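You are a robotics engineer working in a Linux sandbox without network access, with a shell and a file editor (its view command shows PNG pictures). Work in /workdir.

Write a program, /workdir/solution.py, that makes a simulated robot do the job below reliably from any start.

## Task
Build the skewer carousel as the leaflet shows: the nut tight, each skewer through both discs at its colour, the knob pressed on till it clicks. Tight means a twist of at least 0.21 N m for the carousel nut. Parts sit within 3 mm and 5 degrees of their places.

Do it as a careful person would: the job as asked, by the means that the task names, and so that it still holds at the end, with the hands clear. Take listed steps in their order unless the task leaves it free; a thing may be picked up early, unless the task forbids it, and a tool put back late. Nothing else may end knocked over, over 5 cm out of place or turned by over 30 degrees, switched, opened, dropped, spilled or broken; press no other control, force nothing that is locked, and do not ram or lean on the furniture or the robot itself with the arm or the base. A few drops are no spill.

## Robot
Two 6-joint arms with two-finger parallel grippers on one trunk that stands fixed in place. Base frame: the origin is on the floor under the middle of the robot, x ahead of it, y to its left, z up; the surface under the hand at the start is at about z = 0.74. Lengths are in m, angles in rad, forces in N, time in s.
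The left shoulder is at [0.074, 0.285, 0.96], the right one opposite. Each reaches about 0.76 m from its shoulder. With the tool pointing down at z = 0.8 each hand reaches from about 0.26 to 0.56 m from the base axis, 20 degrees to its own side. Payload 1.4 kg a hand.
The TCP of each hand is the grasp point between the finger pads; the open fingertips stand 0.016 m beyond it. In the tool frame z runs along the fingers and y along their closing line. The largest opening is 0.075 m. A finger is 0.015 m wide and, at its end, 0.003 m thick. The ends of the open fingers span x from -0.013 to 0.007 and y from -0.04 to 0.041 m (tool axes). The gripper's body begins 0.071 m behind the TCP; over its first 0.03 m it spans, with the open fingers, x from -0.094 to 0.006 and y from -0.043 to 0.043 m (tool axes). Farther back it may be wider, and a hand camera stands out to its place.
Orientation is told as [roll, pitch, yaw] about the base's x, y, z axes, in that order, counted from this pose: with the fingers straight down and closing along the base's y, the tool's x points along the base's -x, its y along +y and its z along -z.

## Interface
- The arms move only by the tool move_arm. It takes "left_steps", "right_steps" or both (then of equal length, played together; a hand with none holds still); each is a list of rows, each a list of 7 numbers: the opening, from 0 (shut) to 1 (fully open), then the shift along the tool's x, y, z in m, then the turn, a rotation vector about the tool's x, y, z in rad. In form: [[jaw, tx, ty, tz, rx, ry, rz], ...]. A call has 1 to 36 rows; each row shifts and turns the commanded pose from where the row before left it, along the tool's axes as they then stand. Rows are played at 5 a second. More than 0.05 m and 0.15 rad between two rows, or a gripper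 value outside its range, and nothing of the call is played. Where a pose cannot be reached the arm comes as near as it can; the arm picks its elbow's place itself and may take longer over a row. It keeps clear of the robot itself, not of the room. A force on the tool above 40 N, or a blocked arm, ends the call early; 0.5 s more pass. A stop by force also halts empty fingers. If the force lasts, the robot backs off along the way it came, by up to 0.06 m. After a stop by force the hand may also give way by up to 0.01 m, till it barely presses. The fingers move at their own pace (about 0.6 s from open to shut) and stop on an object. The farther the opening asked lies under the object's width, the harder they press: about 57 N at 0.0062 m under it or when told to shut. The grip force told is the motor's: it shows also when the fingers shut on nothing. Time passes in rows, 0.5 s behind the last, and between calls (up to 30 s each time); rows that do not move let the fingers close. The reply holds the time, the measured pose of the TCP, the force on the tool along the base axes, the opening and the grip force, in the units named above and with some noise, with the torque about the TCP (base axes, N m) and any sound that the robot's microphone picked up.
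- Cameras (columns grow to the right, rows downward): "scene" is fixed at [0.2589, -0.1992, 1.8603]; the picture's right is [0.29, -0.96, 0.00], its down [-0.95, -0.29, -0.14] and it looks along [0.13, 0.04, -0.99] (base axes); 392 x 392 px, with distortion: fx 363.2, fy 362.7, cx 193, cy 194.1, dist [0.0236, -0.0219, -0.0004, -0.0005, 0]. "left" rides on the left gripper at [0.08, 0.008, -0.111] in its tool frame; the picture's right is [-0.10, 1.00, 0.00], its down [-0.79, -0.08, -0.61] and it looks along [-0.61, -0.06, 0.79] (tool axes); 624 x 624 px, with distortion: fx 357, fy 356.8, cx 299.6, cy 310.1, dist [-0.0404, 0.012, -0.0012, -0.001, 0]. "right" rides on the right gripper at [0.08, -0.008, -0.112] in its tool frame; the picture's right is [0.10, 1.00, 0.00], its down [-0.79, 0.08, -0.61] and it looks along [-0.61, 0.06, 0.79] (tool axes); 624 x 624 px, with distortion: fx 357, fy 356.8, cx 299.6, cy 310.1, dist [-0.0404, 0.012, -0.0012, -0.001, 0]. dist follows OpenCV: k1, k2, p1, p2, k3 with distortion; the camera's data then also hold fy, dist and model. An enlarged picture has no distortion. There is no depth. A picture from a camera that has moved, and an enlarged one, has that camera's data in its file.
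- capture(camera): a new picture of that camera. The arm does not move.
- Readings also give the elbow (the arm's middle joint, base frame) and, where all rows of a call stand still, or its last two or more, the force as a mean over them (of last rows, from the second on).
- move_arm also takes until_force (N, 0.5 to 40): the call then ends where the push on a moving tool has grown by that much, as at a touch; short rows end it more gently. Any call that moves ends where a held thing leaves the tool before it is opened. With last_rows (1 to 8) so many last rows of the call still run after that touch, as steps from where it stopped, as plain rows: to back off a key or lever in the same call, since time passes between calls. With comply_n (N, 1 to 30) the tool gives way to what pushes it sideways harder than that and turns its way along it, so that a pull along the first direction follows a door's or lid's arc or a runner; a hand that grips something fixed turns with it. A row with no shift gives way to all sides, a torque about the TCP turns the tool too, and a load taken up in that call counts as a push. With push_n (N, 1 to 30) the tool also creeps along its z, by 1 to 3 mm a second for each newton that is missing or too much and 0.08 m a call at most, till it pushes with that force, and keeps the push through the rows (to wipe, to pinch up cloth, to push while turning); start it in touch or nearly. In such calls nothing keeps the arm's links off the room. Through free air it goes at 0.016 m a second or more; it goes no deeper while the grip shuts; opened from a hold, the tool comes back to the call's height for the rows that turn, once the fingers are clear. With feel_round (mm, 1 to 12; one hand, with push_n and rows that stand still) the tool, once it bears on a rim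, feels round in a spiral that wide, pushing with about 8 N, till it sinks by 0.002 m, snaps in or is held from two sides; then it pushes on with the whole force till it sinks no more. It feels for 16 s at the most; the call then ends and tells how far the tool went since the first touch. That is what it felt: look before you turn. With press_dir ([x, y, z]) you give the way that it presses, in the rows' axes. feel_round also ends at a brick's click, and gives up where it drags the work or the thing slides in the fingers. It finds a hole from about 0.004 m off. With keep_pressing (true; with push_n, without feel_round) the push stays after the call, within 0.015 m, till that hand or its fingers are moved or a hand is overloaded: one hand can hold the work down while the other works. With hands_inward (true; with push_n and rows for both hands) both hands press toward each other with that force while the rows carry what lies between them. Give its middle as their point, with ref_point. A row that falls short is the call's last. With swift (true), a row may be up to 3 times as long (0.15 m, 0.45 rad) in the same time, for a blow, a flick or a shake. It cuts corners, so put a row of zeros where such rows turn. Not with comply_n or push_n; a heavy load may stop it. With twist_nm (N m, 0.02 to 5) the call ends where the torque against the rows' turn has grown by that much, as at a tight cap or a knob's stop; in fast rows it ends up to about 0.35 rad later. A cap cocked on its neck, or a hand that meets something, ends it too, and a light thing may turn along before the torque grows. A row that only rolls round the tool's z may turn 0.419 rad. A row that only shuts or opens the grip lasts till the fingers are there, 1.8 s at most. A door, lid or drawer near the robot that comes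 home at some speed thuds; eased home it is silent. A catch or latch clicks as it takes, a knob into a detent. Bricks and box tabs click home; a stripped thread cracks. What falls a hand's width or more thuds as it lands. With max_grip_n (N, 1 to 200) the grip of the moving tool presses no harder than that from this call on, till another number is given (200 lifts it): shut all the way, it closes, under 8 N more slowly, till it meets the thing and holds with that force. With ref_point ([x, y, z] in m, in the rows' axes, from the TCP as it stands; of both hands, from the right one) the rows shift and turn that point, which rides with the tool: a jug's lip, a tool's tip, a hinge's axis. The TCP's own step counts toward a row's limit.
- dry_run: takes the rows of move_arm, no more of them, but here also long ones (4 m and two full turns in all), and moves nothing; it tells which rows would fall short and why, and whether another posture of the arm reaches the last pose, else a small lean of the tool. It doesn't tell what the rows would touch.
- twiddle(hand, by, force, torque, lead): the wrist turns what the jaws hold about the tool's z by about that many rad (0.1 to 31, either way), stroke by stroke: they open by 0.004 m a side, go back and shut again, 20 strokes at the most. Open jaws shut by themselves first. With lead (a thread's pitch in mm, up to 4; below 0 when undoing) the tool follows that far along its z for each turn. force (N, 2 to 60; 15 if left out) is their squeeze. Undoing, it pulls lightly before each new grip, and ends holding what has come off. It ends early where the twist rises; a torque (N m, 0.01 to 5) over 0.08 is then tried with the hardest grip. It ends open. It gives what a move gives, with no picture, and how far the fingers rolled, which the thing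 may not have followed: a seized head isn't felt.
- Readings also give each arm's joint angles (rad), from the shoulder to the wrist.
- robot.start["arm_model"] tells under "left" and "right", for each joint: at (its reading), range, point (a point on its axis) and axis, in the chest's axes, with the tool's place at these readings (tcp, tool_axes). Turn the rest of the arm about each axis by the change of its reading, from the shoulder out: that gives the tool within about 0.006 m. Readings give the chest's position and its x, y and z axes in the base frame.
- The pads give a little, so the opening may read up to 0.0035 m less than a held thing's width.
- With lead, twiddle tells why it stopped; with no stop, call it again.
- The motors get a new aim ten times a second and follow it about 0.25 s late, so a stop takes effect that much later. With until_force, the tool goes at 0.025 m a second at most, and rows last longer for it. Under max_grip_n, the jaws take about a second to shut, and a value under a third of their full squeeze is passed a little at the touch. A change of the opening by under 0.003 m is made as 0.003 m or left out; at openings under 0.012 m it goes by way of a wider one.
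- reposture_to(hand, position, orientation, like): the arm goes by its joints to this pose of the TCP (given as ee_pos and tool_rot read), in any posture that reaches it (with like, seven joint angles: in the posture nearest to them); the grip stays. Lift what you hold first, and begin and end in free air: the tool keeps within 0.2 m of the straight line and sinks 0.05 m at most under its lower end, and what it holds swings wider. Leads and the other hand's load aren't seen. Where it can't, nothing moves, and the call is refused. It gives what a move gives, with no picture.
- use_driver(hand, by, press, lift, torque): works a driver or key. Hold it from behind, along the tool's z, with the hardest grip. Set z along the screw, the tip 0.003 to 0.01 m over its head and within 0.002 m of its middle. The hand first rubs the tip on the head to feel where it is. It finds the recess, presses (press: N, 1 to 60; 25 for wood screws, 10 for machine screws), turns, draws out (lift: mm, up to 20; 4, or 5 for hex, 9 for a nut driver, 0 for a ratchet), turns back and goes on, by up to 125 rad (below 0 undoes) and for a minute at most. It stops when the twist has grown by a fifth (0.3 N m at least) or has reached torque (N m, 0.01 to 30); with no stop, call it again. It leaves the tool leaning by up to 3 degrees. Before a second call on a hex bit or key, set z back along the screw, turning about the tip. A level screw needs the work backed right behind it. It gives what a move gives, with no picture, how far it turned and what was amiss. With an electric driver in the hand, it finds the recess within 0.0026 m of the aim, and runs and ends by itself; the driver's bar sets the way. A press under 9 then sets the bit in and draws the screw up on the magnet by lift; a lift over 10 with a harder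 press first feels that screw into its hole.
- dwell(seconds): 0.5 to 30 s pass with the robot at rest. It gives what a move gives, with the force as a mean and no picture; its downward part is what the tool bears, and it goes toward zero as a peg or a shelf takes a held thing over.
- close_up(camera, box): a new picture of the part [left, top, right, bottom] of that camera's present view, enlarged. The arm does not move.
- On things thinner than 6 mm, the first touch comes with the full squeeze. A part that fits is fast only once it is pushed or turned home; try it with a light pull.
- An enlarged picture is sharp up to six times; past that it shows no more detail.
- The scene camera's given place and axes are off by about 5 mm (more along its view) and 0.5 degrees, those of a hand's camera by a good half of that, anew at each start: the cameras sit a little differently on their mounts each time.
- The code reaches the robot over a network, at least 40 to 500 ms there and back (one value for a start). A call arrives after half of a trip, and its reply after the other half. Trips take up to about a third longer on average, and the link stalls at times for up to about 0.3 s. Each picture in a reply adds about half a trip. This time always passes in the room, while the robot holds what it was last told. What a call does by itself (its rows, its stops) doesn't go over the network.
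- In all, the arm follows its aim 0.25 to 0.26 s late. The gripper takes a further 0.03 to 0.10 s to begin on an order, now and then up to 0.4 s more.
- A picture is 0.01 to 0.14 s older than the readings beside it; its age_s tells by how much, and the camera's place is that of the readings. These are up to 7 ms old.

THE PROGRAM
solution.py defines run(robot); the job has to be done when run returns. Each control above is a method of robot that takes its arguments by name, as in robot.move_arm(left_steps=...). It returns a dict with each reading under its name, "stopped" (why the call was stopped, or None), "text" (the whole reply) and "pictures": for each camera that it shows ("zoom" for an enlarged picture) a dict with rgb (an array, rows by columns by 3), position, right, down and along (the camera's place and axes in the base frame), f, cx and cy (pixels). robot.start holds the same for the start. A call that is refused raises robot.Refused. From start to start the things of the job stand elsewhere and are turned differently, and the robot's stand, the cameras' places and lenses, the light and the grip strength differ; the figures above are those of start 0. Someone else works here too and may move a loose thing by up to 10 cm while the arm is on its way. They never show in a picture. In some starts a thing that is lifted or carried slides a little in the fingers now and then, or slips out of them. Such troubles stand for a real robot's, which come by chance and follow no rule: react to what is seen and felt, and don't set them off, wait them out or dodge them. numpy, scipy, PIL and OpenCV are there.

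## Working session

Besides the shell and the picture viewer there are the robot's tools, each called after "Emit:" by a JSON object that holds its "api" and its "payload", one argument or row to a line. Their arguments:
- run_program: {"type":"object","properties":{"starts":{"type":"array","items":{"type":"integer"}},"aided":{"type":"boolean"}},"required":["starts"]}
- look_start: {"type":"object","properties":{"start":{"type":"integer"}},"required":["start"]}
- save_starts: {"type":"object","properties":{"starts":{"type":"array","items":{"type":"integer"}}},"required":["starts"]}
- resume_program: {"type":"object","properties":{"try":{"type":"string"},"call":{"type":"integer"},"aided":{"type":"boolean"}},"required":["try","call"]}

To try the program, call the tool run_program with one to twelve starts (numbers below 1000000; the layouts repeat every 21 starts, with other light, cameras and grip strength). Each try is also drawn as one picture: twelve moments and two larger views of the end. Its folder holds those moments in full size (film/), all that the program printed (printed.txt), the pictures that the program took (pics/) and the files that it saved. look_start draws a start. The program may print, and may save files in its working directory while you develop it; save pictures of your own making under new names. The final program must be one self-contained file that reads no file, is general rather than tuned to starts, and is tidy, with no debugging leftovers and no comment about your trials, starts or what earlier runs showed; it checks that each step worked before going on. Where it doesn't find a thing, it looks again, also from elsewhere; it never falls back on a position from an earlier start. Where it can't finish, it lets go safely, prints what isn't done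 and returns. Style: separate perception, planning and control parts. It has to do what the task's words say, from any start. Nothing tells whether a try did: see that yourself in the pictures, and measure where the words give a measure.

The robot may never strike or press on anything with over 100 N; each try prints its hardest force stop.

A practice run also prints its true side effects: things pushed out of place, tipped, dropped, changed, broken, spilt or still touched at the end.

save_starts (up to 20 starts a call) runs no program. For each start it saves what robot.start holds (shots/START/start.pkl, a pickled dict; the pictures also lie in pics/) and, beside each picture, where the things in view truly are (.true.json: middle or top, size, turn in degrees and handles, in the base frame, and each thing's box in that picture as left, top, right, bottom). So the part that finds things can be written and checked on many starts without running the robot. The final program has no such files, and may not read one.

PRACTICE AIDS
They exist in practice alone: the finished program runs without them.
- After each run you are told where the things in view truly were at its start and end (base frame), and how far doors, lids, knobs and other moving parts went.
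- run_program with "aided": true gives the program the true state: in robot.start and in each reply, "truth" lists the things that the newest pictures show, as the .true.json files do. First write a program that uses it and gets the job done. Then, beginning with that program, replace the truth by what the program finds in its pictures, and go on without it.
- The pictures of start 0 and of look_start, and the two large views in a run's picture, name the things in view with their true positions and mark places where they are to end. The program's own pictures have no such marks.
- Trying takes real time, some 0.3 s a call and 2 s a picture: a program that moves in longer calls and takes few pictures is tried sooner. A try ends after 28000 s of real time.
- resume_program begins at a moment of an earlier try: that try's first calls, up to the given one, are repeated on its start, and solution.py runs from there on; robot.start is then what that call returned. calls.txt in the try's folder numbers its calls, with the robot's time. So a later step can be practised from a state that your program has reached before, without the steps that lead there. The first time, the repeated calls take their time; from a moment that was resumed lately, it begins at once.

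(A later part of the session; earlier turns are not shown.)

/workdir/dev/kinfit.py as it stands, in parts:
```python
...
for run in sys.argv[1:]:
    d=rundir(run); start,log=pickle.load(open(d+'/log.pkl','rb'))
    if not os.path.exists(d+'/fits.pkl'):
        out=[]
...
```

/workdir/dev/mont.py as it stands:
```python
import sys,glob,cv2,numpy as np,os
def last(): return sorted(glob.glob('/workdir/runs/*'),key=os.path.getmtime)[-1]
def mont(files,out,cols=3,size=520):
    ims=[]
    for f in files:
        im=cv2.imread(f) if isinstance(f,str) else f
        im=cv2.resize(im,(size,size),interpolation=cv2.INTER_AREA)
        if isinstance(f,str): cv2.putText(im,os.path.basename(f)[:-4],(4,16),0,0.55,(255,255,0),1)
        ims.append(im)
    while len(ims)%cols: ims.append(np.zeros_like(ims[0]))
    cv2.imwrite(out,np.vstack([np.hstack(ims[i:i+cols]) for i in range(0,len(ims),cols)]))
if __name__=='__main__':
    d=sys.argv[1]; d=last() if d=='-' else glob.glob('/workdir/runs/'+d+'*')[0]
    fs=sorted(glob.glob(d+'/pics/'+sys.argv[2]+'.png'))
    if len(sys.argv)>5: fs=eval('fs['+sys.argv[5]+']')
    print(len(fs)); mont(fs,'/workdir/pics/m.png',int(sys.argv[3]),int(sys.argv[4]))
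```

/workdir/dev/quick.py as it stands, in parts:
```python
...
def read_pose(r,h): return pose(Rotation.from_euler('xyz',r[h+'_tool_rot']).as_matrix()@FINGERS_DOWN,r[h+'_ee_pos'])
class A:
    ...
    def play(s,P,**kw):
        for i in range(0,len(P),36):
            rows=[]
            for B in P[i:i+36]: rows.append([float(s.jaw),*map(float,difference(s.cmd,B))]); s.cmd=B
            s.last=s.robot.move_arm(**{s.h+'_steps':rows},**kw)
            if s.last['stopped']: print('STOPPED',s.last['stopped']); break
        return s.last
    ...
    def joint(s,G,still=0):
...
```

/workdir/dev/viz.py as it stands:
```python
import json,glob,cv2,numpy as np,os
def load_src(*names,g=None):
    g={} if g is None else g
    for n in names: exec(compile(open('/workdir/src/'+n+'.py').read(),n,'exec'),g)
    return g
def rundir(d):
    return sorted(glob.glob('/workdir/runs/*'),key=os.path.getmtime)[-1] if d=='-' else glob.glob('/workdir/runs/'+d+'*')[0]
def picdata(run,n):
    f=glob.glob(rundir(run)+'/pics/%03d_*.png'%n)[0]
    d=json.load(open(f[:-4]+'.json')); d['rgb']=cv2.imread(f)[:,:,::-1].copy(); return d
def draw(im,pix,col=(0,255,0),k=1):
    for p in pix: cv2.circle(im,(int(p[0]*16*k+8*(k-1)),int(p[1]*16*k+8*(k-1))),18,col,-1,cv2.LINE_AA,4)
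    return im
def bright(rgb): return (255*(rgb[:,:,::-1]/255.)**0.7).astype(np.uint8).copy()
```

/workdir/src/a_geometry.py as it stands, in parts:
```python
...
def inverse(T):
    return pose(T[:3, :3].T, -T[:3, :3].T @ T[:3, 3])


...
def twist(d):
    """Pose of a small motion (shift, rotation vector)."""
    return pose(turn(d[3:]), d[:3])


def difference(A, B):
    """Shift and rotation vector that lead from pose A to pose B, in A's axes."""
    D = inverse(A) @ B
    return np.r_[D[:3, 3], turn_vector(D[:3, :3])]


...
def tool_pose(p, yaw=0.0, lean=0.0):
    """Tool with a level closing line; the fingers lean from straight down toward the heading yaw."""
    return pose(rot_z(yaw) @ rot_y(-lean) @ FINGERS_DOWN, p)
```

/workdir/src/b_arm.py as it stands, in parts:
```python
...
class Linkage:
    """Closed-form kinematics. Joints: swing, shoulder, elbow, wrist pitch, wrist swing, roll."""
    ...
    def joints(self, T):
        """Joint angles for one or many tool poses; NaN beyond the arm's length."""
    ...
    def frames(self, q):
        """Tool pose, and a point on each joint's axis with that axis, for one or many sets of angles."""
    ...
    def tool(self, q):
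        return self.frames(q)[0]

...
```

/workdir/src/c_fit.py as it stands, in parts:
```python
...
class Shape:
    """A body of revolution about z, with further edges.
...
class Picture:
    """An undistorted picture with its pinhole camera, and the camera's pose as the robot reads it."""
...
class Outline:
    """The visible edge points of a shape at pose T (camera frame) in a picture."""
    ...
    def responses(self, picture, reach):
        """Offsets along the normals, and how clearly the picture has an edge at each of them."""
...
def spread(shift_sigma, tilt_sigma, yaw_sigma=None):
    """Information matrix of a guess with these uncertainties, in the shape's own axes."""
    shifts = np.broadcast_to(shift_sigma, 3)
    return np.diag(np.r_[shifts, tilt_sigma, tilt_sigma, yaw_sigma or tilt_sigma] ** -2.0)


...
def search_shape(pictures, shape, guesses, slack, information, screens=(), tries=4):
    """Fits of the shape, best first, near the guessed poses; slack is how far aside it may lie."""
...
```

Emit:
{"api": "run_program", "payload": {
  "starts": [15]
}}

```text
start 15: the program ran to its end; ended at 57 s after 38 calls; force stops 0; side effects: none; picture: runs/010_start15/film.png
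truly, at the start (base frame, m): carousel foot middle [0.423, 0.035, 0.835], turned -178.0 degrees; drip pan middle [0.41, -0.198, 0.758], turned 166.0 degrees; short spacer middle [0.451, 0.41, 0.756], turned -6.0 degrees; silver skewer disc middle [0.569, 0.256, 0.758], turned -107.0 degrees; long spacer middle [0.531, 0.442, 0.778], turned 125.0 degrees; black skewer disc middle [0.382, 0.259, 0.758], turned -89.0 degrees; brass collar middle [0.302, 0.444, 0.753], turned 167.0 degrees; red skewer middle [0.34, -0.329, 0.809], turned -90.0 degrees; green skewer middle [0.412, -0.329, 0.809], turned -90.0 degrees; red skewer middle [0.376, -0.329, 0.809], turned -90.0 degrees; green skewer middle [0.52, -0.329, 0.809], turned -90.0 degrees; red skewer middle [0.448, -0.329, 0.809], turned -90.0 degrees; green skewer middle [0.556, -0.329, 0.809], turned -90.0 degrees; red skewer middle [0.484, -0.329, 0.809], turned -90.0 degrees; green skewer middle [0.592, -0.329, 0.809], turned -90.0 degrees; carousel nut middle [0.558, -0.114, 0.755], turned -131.0 degrees
truly, at the end (base frame, m): carousel foot middle [0.423, 0.035, 0.835], turned -178.0 degrees; drip pan middle [0.41, -0.198, 0.758], turned 166.0 degrees; short spacer middle [0.451, 0.41, 0.756], turned -6.0 degrees; silver skewer disc middle [0.569, 0.256, 0.758], turned -107.0 degrees; long spacer middle [0.531, 0.442, 0.778], turned 125.0 degrees; black skewer disc middle [0.382, 0.259, 0.758], turned -89.0 degrees; brass collar middle [0.302, 0.444, 0.753], turned 167.0 degrees; red skewer middle [0.34, -0.329, 0.809], turned -90.0 degrees; green skewer middle [0.412, -0.329, 0.809], turned -90.0 degrees; red skewer middle [0.376, -0.329, 0.809], turned -90.0 degrees; green skewer middle [0.52, -0.329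, 0.809], turned -90.0 degrees; red skewer middle [0.448, -0.329, 0.809], turned -90.0 degrees; green skewer middle [0.556, -0.329, 0.809], turned -90.0 degrees; red skewer middle [0.484, -0.329, 0.809], turned -90.0 degrees; green skewer middle [0.592, -0.329, 0.809], turned -90.0 degrees; carousel nut middle [0.558, -0.114, 0.755], turned -131.0 degrees
 -1.9] mm [ 1.  -1.6  0.8] F [-2.5 -0.7 -0.5] [-2. -3. -3.]
22 qerr mrad [-2.4  1.5 -4.5  0.8 -0.8 -5.1] mm [ 1.2 -0.7  0.9] F [-0.2 -0.9 -0.4] [ 1.  0. -3.]
18 qerr mrad [-2.6  2.4 -0.7  0.3  5.2  0.1] mm [ 0.2 -0.2 -0.7] F [-1.  -0.5 -2.7] [ 0. -3. -4.]
14 qerr mrad [-2.1  4.9 -1.1  0.7  4.9  2.3] mm [ 0.2 -0.1 -1.6] F [ 0.2  0.2 -2.3] [-2. -6.  5.]
10 qerr mrad [-4.1  5.9 -4.6  3.2  8.2  4.7] mm [ 0.7 -0.4 -1. ] F [1.1 0.4 0.2] [ 1. -5.  1.]
6 qerr mrad [-3.5  2.3  1.1 -1.5  6.2  6.6] mm [ 0.2 -0.7 -1.1] F [-2.2  0.3 -2.5] [ 1. -3.  3.]
2 qerr mrad [-0.5  4.8 -2.5  2.2  3.8  7.8] mm [ 0.2  0.1 -1.3] F [ 1.1  0.9 -0.6] [-2.  1.  4.]
-2 qerr mrad [-5.1  2.   0.1  2.1  7.   7.1] mm [-0.1 -1.4 -1.1] F [3.6 0.7 0.2] [-5.  3.  0.]
-6 qerr mrad [-3.1 -0.1  5.4 -3.3  6.3  4.5] mm [-0.5 -0.6 -1.5] F [ 1.2  0.7 -0.6] [-2. -3. -1.]
-10 qerr mrad [-1.   1.  -1.2  1.9  6.   7.7] mm [-0.1  0.2 -0.2] F [ 1.8  0.2 -0.4] [-1.  0.  4.]
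down slow qerr mrad [-1.2  3.5 -6.7  6.2 -0.   0.3] mm [ 0.7 -0.4  0.2] F [ 1.4 -0.2  1.3] [-2.  7.  4.]
up slow qerr mrad [-2.8  2.4  0.6 -6.9  1.5  1.1] mm [ 1.5 -0.7 -0.3] F [-1.5 -0.4 -2.1] [ 4. -4.  2.]
down uf qerr mrad [-0.5 -0.6 -4.5  6.1 -1.1 -1.1] mm [ 0.2 -0.3  1.1] F [1.2 0.2 1.2] [-3.  4.  0.]
up qerr mrad [-1.8 -0.2  3.3 -5.1 -0.  -0.3] mm [ 0.4 -0.7 -0.5] F [ 0.1 -0.4 -2.9] [ 5. -6.  0.]
hover qerr mrad [-2.3 -3.   0.6  6.5  3.   2.1] mm [-1.  -1.   0.7] F [-4.6 -1.3  1.1] [3. 1. 8.]
[ 519.  -171.   800.7]
STOPPED stopped in row 13 (right hand): the force on the tool changed by as much as was asked; the commanded pose now lies on the row's line, as far along as the tool got
touch qerr mrad [ -1.3 -40.5 -14.1  55.7   4.6   1.2] mm [ 1.1  0.4 18.1] F [-1.3  0.3  1.4] [-5.  1. -2.]
clock: 45.2
left_ee_pos: [0.2553, 0.0953, 1.0275]
left_tool_rot: [-0.007, 0.002, -0.005]
left_ft_force: [0.5, 0.0, -0.1]
left_ft_torque: [0.01, 0.0, -0.01]
left_finger_gap: 0.0749
left_grasp_force: 0.0
left_joint angles: [0.705, 0.178, 0.0, 1.442, 1.518, 1.564, 0.7]
left_elbow: [0.1109, 0.2569, 1.21
[ 521.1 -169.6  758.1] [-0.4 -0.6  1.1]
[ 521.1 -169.6  758.1] [-0.8 -0.2  1.2]
[ 521.1 -169.6  758.1] [-0.7 -0.8  1.1]
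[ 521.2 -170.3  757.7] [-0.3  0.   4.3] [ 2.  -0.4  1. ]
[ 521.  -170.2  757.2] [-1.5 -0.7  7.9] [ 2.  -0.4  1. ]
[ 521.  -169.8  756.7] [-5.  -1.3 11.8] [ 2.6 -2.3  1. ]
[ 520.9 -169.8  756.2] [-5.4 -1.5 14.3] [ 2.  -0.4  1. ]
[ 521.  -169.8  755.5] [-7.2 -2.3 19.3] [ 2.  -0.4  1. ]
[ 519.8 -170.3  797.1] [-0.  -0.3 -1.6] [1.4 1.5 1. ]
```

```bash
cd /workdir; head -17 runs/010_start15/printed.txt | cut -c1-420; tail -20 runs/010_start15/calls.txt | head -14 | tr '\n' ';'
```

```text
{'base': array([ 0.1, -0.3,  1. ]), 'shoulder': np.float64(0.019997249810911517), 'upper': np.float64(0.26400335225144383), 'fore': np.float64(0.2522840859031738), 'crank': 0.23991862397170505, 'neck': np.float64(0.0740110737343379), 'reach': array([ 0. , -0. ,  0.2]), 'limits': array([[-2. ,  2. ],
       [-1.5,  2.1],
       [ 0.4,  3.1],
       [-1.5,  1.5],
       [-1.3,  1.3],
       [-2.1,  2.1]])}
[-582.5   77.7 1727.6 1334.1   -7.   577.5] [-0.583, 0.079, 0.0, 1.728, 1.333, 1.578, -0.578]
arr qerr mrad [-4.8 -4.7  1.8  2.   1.9 -0.2] mm [-0.5 -1.9  1. ] F [0.9 0.2 1.6] [-2.  4. -2.]
wait qerr mrad [-4.4 -4.   0.9  3.3  2.9  1. ] mm [-0.6 -1.6  0.9] F [-0.5 -0.2  0.8] [ 1.  4. -2.]
50 qerr mrad [ -6.7   1.4   0.  -10.   -2.3  -2. ] mm [ 3.  -2.3  0.4] F [ 1.  -0.1  1.8] [ 0.  0. -5.]
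0 qerr mrad [-0.4  8.3 -5.4  0.2  1.8  5.6] mm [ 1.4  0.2 -1.4] F [3.4 0.6 0.4] [-2.  4.  6.]
-50 qerr mrad [-0.   4.7  1.   2.6  5.3  0.7] mm [-0.6  0.8 -2.9] F [-0.4 -0.1 -1.7] [-3.  0.  5.]
0 qerr mrad [-1.6  1.1 -3.7 -8.8 -6.5 -8.1] mm [ 3.  -0.8  2.1] F [-2.4 -0.3  0.9] [-2. -1. -1.]
2 qerr mrad [-2.8 -0.5  1.8 -9.4 -3.2 -8.9] mm [ 1.7 -1.   0.7] F [ 0.6 -0.5 -0.2] [-3. -7. -2.]
4 qerr mrad [-2.5 -1.8  0.2 -9.1  0.3 -3.6] mm [ 2.  -0.5  1.9] F [ 1.  -0.4  0.2] [-1. -4.  3.]
6 qerr mrad [ -3.   -4.    6.5 -12.1  -0.2  -6.3] mm [ 1.  -0.8  0.8] F [ 2.7  0.  -0.3] [-2. -3. -3.]
8 qerr mrad [-2.2 -0.1 -4.4  0.1  0.  -2.3] mm [ 1.3 -0.6  1.7] F [-1.  -0.7  0.6] [ 2. -4. -3.]
19 24.9 s move_arm;20 26.1 s move_arm;21 27.3 s move_arm;22 28.6 s move_arm;23 29.7 s move_arm;24 33.0 s move_arm;25 35.8 s move_arm;26 38.6 s move_arm;27 39.8 s move_arm;28 41.8 s move_arm;29 45.2 s move_arm;30 46.4 s move_arm;31 47.6 s move_arm;32 48.7 s move_arm;
```

```bash
cd /workdir; cat > dev/kinfit2.py <<'E'
from quick import *
import copy
from scipy.optimize import least_squares
np.set_printoptions(precision=2,suppress=True,linewidth=220)
for run in ['008_start3','008_start9']:
    d=rundir(run); start,log=pickle.load(open(d+'/log.pkl','rb')); out=pickle.load(open(d+'/fits.pkl','rb'))
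    for h in ['left','right']:
        kin=Linkage(start,h); D=[(e,o) for e,o in zip(log,out) if e['h']==h]
        M=np.mean([difference(inverse(D[0][0]['T'])@D[0][1][4],inverse(e['T'])@o[4]) for e,o in D],0); M=inverse(D[0][0]['T'])@D[0][1][4]@twist(M)
        if run=='008_start3': print(h,M[:3,3]*1000,M[:3,:3].T*100, 'reading noise',np.std([difference(M,inverse(e['T'])@o[4]) for e,o in D],0)*1000)
        Q=np.array([kin.joints(o[4]@inverse(M)) for e,o in D]); sg=np.sign(np.diff(Q,axis=0,prepend=[kin.joints(tool_pose([0.3,kin.base[1],1.0]))]))
        names=sorted(set(e['name'] for e,o in D)); q0=np.array([0,.5,1.3,1,0,0])
        def res(x,mode,raw=False):
            k=copy.copy(kin); dq=x[:6]+x[12:18]*sg
            if 'g' in mode: dq=dq+x[18:24]*(Q-q0)
            if 'f' in mode:
                T,P,Ax=kin.frames(Q); c=T[:,:3,3]+T[:,:3,:3]@[-.04,0,-.1]; dq=dq+x[18:24]*np.einsum('nij,nij->ni',Ax,np.cross(c[:,None]-P,[0,0,-1.]))*4
            if 'l' in mode: k.upper+=x[24]*.1; k.fore+=x[25]*.1; k.neck+=x[26]*.1; k.base=k.base+[0,0,x[27]*.1]
            C=k.tool(Q+dq)@M@twist(x[6:12]); r=[]
            for (e,o),c in zip(D,C):
                i=names.index(e['name']); W=o[3]@twist(np.r_[x[30+4*i:33+4*i],0,0,x[33+4*i]])
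                dd=difference(W,c@o[0]); r.append(np.r_[dd[:3]*1000,dd[3:]/DEG])
            if raw: return np.array(r)
            return np.r_[(np.array(r)*[2,2,2,6,6,3]).ravel(),x[:6]/0.05,x[6:9]/.003,x[9:12]/.006,x[12:30]/.03,x[30:]/np.tile([.0005,.0005,.0002,.006],2)]
        for mode in ['','g','f','l']:
            x=least_squares(res,np.zeros(38),args=(mode,),x_scale=0.01).x
            print(' ',mode or '-','rms',np.sqrt((res(x,mode,True)**2).mean(0)),'off',x[:6]/DEG,'mt',x[6:9]*1000,'ex',(x[18:24] if mode!='l' else x[24:28])*100)
E
cd dev; python3 kinfit2.py
```

```text
left [  80.27    7.81 -110.71] [[ -9.7   99.53  -0.02]
 [-78.73  -7.68 -61.17]
 [-60.89  -5.91  79.11]] reading noise [0.19 0.22 0.31 0.48 0.83 0.62]
  - rms [0.56 0.4  0.7  0.1  0.21 0.07] off [-0.06 -0.06  0.55 -1.58 -0.18 -1.22] mt [-3.67  0.45  2.56] ex [-0.  0.  0. -0. -0. -0.]
  g rms [0.6  0.53 0.44 0.1  0.14 0.08] off [-0.12 -0.43  0.73 -1.24 -0.15 -1.22] mt [-3.45 -0.56  3.97] ex [-0.21  0.45 -0.48 -1.06 -0.88 -0.17]
  f rms [0.45 0.43 0.3  0.12 0.09 0.07] off [-0.09 -1.47  2.36 -1.23 -0.16 -1.18] mt [-3.57 -1.82  5.02] ex [ 0.    1.02 -3.01  5.37  3.78 -0.01]
  l rms [0.5  0.31 0.49 0.1  0.15 0.08] off [-0.06  0.1  -0.38 -1.05 -0.19 -1.28] mt [-3.41  2.47  1.87] ex [-1.5  -3.86 -1.37 -5.04]
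right [  79.62   -7.49 -111.19] [[  9.78  99.52  -0.05]
 [-78.71   7.7  -61.2 ]
 [-60.9    6.03  79.09]] reading noise [0.34 0.26 0.24 0.58 0.71 0.53]
  - rms [0.43 0.54 0.29 0.09 0.08 0.33] off [ 0.44  0.09  0.27  0.39 -1.37 -0.84] mt [1.63 0.72 0.19] ex [-0. -0. -0. -0.  0.  0.]
  g rms [0.37 0.51 0.22 0.09 0.09 0.33] off [ 0.49  0.24 -0.07  0.59 -1.38 -0.81] mt [1.63 0.17 0.37] ex [-0.47 -0.67 -0.33 -0.61  0.17 -0.02]
  f rms [0.4  0.54 0.2  0.08 0.08 0.33] off [ 0.42  0.4  -0.51  0.59 -1.37 -0.84] mt [1.75 0.05 0.69] ex [ 0.   -0.21  0.67  0.69 -1.34  0.  ]
  l rms [0.43 0.51 0.22 0.1  0.08 0.33] off [ 0.42  0.06  0.42  0.31 -1.36 -0.81] mt [ 1.76 -0.49  1.18] ex [-0.09  1.71 -2.4  -0.06]
  - rms [0.69 0.55 0.3  0.19 0.13 0.08] off [-0.48  0.1   0.15  0.35  1.5   0.18] mt [-1.22  0.78 -2.17] ex [ 0. -0. -0.  0.  0. -0.]
  g rms [0.52 0.48 0.31 0.19 0.12 0.15] off [-0.63  0.21 -0.36  0.74  1.51  0.18] mt [-1.2  -0.44 -1.3 ] ex [-1.09  0.23  0.16 -0.47 -0.21 -0.52]
  f rms [0.69 0.45 0.3  0.13 0.13 0.08] off [-0.46 -0.34 -0.73  0.6   1.47  0.24] mt [-1.36 -0.23 -0.96] ex [ 0.    0.43  0.95  1.14 -1.89 -0.  ]
  l rms [0.66 0.48 0.28 0.18 0.13 0.09] off [-0.5   0.02  0.    0.6   1.5   0.22] mt [-1.21 -1.55 -0.17] ex [ 1.5   1.17 -2.88 -2.21]
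  - rms [0.69 0.79 0.61 0.11 0.12 0.42] off [-1.1   0.44 -0.26  1.86  1.86  0.1 ] mt [-1.44  0.88  3.81] ex [ 0.  0. -0.  0.  0. -0.]
  g rms [0.53 0.77 0.43 0.17 0.09 0.42] off [-0.91  0.68 -0.47  1.64  1.81  0.12] mt [-1.45  1.47  2.59] ex [-1.74 -1.82 -0.49 -0.06  0.18 -0.18]
  f rms [0.73 0.76 0.35 0.13 0.1  0.42] off [-1.12  1.28 -2.18  2.12  1.82  0.11] mt [-1.19  0.25  4.35] ex [-0.   -0.7   2.25 -0.8  -1.78  0.01]
  l rms [0.77 0.67 0.42 0.11 0.11 0.42] off [-1.13  0.13 -0.15  2.15  1.83  0.1 ] mt [-1.1  -0.29  4.76] ex [ 0.87  3.88 -3.19 -3.42]
```

```bash
cd /workdir; cat > solution.py <<'E'
import sys; sys.path.insert(0,'/workdir/dev')
from quick import *
def run(robot):
    log=[]
    for h,y in (('right',-0.2),('left',0.2)):
        R=A(robot,h); R.joint(tool_pose([0.36,1.5*y,1.0],0,0.3)); R.joint(tool_pose([0.45,2*y,1.03],np.sign(y)*0.4,0.9))
        for jaw in (1,0.45,0):
            R.jaw=jaw; r=R.play([R.cmd]*5)
            for box in ([[160,215,290,345],[330,215,460,345],[110,200,530,620]] if jaw==1 else [[235,235,385,385]]):
                log.append((h,r,robot.close_up(camera=h,box=box)['pictures']['zoom']))
            print(r[h+'_finger_gap'])
    pickle.dump((robot.start,log),open('log.pkl','wb'))
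E
```

```text
(no output)
```

Emit:
{"api": "run_program", "payload": {
  "starts": [3]
}}

```text
start 3: the program ran to its end; ended at 24 s after 20 calls; force stops 0; side effects: none; picture: runs/011_start3/film.png
truly, at the start (base frame, m): carousel foot middle [0.435, 0.004, 0.835], turned -85.0 degrees; drip pan middle [0.436, -0.227, 0.758], turned 117.0 degrees; short spacer middle [0.473, 0.334, 0.756], turned 177.0 degrees; silver skewer disc middle [0.543, 0.226, 0.758], turned -87.0 degrees; long spacer middle [0.597, 0.381, 0.778], turned 112.0 degrees; black skewer disc middle [0.352, 0.225, 0.758], turned -177.0 degrees; brass collar middle [0.372, 0.398, 0.755], turned -39.0 degrees; red skewer middle [0.344, -0.364, 0.809], turned -93.0 degrees; green skewer middle [0.416, -0.367, 0.809], turned -93.0 degrees; red skewer middle [0.38, -0.365, 0.809], turned -93.0 degrees; green skewer middle [0.524, -0.373, 0.809], turned -93.0 degrees; red skewer middle [0.452, -0.369, 0.809], turned -93.0 degrees; green skewer middle [0.56, -0.375, 0.809], turned -93.0 degrees; red skewer middle [0.488, -0.371, 0.809], turned -93.0 degrees; green skewer middle [0.596, -0.377, 0.809], turned -93.0 degrees; carousel nut middle [0.622, -0.215, 0.755], turned -1.0 degrees
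truly, at the end (base frame, m): carousel foot middle [0.435, 0.004, 0.835], turned -85.0 degrees; drip pan middle [0.436, -0.227, 0.758], turned 117.0 degrees; short spacer middle [0.473, 0.334, 0.756], turned 177.0 degrees; silver skewer disc middle [0.543, 0.226, 0.758], turned -87.0 degrees; long spacer middle [0.597, 0.381, 0.778], turned 112.0 degrees; black skewer disc middle [0.352, 0.225, 0.758], turned -177.0 degrees; red skewer middle [0.344, -0.364, 0.809], turned -93.0 degrees; green skewer middle [0.416, -0.367, 0.809], turned -93.0 degrees; red skewer middle [0.38, -0.365, 0.809], turned -93.0 degrees; green skewer middle [0.524, -0.373, 0.809], turned -93.0 degrees; red skewer middle [0.452, -0.369, 0.809], turned -93.0 degrees; green skewer middle [0.56, -0.375, 0.809], turned -93.0 degrees; red skewer middle [0.488, -0.371, 0.809], turned -93.0 degrees; green skewer middle [0.596, -0.377, 0.809], turned -93.0 degrees; carousel nut middle [0.622, -0.215, 0.755], turned -1.0 degrees; lifting knob middle [0.683, -0.297, 0.752], turned 0.0 degrees
0.075
0.0337
0.0
0.075
0.0342
0.0
```

```bash
cd /workdir; python3 dev/mont.py - '*zoom' 5 400
```

```text
10
```

View /workdir/pics/m.png

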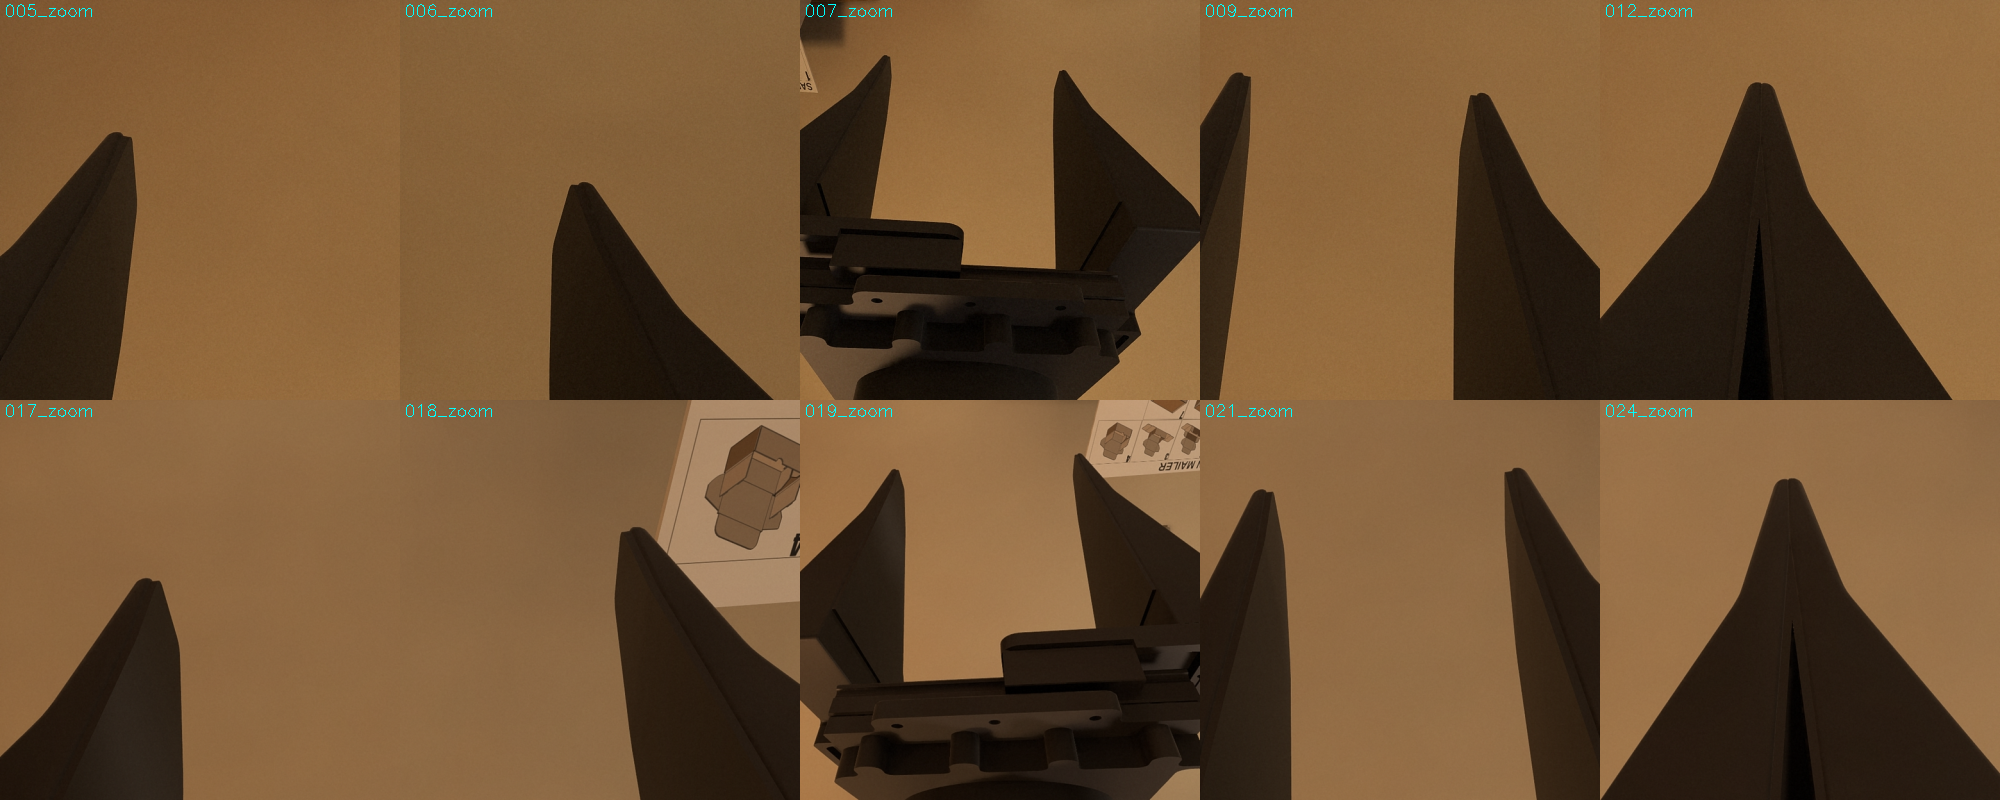

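```bash
cd /workdir; cat > dev/fingers.py <<'E'
from quick import *
from mont import mont
from scipy.optimize import least_squares
np.set_printoptions(precision=2,suppress=True,linewidth=220)
def model(p,gap):
    xa,ya,za,yb,zb,yc,xd,zd,xe,ze,xf,zf=p; g=gap*500; L=[]
    for s in (1,-1):
        A_=(xa,s*(g+ya),za); B=(xa,s*(g+yb),zb); C=(xa,s*(g+yc),-40)
        L+=[(A_,B),(B,C),((xa,s*g,16),(xd,s*g,16)),((xd,s*g,16),(xe,s*g,ze)),((xa,s*g,16.),(xa,s*(g+ya),za+1))]
    sh=Shape([(0,0,''),(0.01,0,'')],L); sh.radius=0.02; return sh
def undist(d):
    K=np.array([[d['f'],0,d['cx']],[0,d['fy'],d['cy']],[0,0,1]]); K2=np.array([[2*d['f'],0,2*(d['cx']-140)],[0,2*d['f'],2*(d['cy']-200)],[0,0,1]])
    m=cv2.initUndistortRectifyMap(K,np.array(d['dist']),None,K2,(700,500),cv2.CV_32FC1)
    return Picture(dict(d,rgb=cv2.remap(d['rgb'],*m,cv2.INTER_CUBIC),f=K2[0,0],cx=K2[0,2],cy=K2[1,2]))
p=np.array([6,2.5,15,6,-12,19,-2,16,-40,-21,0,0.]); V=[]
for s in sorted(map(int,os.listdir('/workdir/shots'))):
    d=pickle.load(open(f'/workdir/shots/{s}/start.pkl','rb'))
    for h in ('left','right'):
        pic=undist(d['pictures'][h]); V.append((pic,inverse(pic.camera)@read_pose(d,h),d[h+'_finger_gap'],h))
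start,log=pickle.load(open(rundir('011')+'/log.pkl','rb'))
Z=[(Picture(z),inverse(Picture(z).camera)@read_pose(r,h),r[h+'_finger_gap'],h) for h,r,z in log]
info=spread(.003,.005)
for it in range(5):
    rows=[];rhs=[];D=[];N=np.eye(12)*0.05;b=np.zeros(12);sc=[]
    for pic,T0,gap,h in V+[Z[2],Z[7]]:
        f=search_shape([pic],model(p,gap),[T0],0.008,info,tries=2)[0]; sc.append(f.score)
        if f.score<0.35: continue
        o=Outline(pic,model(p,gap),f.T,pitch=5); off,cl=o.responses(pic,5); m=cl*np.exp(-.5*(off/2.5)**2); w=m.sum(1)/(m.sum(1)+.15)/4; e=(m*off).sum(1)/(m.sum(1)+1e-9)
        Jp=np.zeros((len(e),12)); L0=model(p,gap).lines
        for j in range(12):
            q=p.copy(); q[j]+=1; L1=model(q,gap).lines
            for g,(l0,l1) in enumerate(zip(L0,L1)):
                k=o.edge==g; t=((o.points[k]-l0[0])@(l0[1]-l0[0])/norm(l0[1]-l0[0])**2)[:,None]
                Jp[k,j]=(o.jacobian[k,:3]*((l1[0]-l0[0])*(1-t)+(l1[1]-l0[1])*t)).sum(1)
        aw=difference(T0,f.T); D.append(aw); J=o.jacobian
        Hxx=J.T@(J*w[:,None])+info; Hxp=J.T@(Jp*w[:,None]); bx=J.T@(w*e)-info@aw
        N+=Jp.T@(Jp*w[:,None])-Hxp.T@np.linalg.solve(Hxx,Hxp); b+=Jp.T@(w*e)-Hxp.T@np.linalg.solve(Hxx,bx)
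    N[np.arange(12),np.arange(12)]+=[0,0,1e4,0,0,0,0,1e4,1e4,0,1e4,1e4]
    p+=np.linalg.solve(N,b); print(p,'score',np.percentile(sc,[5,50]),len(D),'mean',np.mean(D,0)*1000,'sd',np.std(D,0)*1000)
ims=[]
for pic,T0,gap,h in [Z[2],Z[7],Z[3],V[6],V[7]]:
    f=search_shape([pic],model(p,gap),[T0],0.008,info,tries=2)[0]; print(h,f.score,difference(inverse(T0),inverse(f.T))*1000); ims.append(draw(bright(pic.rgb),Outline(pic,model(p,gap),f.T).pixels))
mont(ims[:4],'/workdir/pics/m.png',4,480)
E
cd dev; time python3 fingers.py
```

```text
[  7.15   1.95  15.     6.28 -11.81  18.24  -3.82  16.   -40.   -24.44   0.     0.  ] score [0.3 0.4] 43 mean [ 1.03 -0.24  0.73  1.01  7.8   0.94] sd [ 2.49  1.67  2.72  9.27 20.01  8.49]
[  7.07   1.95  15.     6.66 -11.66  18.46  -5.45  16.   -40.   -28.82   0.     0.  ] score [0.38 0.53] 52 mean [ 0.2  -0.06 -0.36  0.85 -2.63 -1.38] sd [ 2.44  1.73  2.86  8.39 13.49  9.64]
[  6.73   2.17  14.99   6.97 -11.48  18.85  -6.52  16.   -40.   -32.38   0.     0.  ] score [0.44 0.61] 53 mean [ 0.07 -0.03 -0.8   1.31 -5.26 -0.95] sd [ 2.46  1.69  3.07  7.29 12.19  9.27]
[  6.59   2.25  14.99   7.08 -11.47  18.97  -6.88  16.   -40.   -33.51   0.     0.  ] score [0.55 0.69] 54 mean [-0.02  0.04 -0.52  1.3  -3.96 -0.79] sd [ 2.48  1.71  3.07  8.29 10.41  9.49]
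[  6.56   2.28  14.99   7.1  -11.46  18.99  -6.98  16.   -40.   -33.78   0.     0.  ] score [0.57 0.7 ] 54 mean [-0.03  0.03 -0.32  1.15 -2.63 -0.84] sd [ 2.48  1.72  3.08  8.11 10.37  8.98]
right 0.9043854579475112 [-0.13 -0.64  1.46 -0.12 11.56 -4.62]
left 0.893613734274889 [ -0.27  -1.87   6.94  -9.68 -15.77   6.95]
right 0.7356122701840002 [ 2.16 -0.82  1.96 -1.35 -4.27 -3.11]
left 0.7375534761953353 [ -0.21  -1.67   6.42  -7.73 -16.41   6.42]
right 0.6601282186164174 [ 0.33 -1.01  1.05  1.78  9.75 -0.06]
real	0m11.835s
user	0m11.650s
sys	0m0.492s
```

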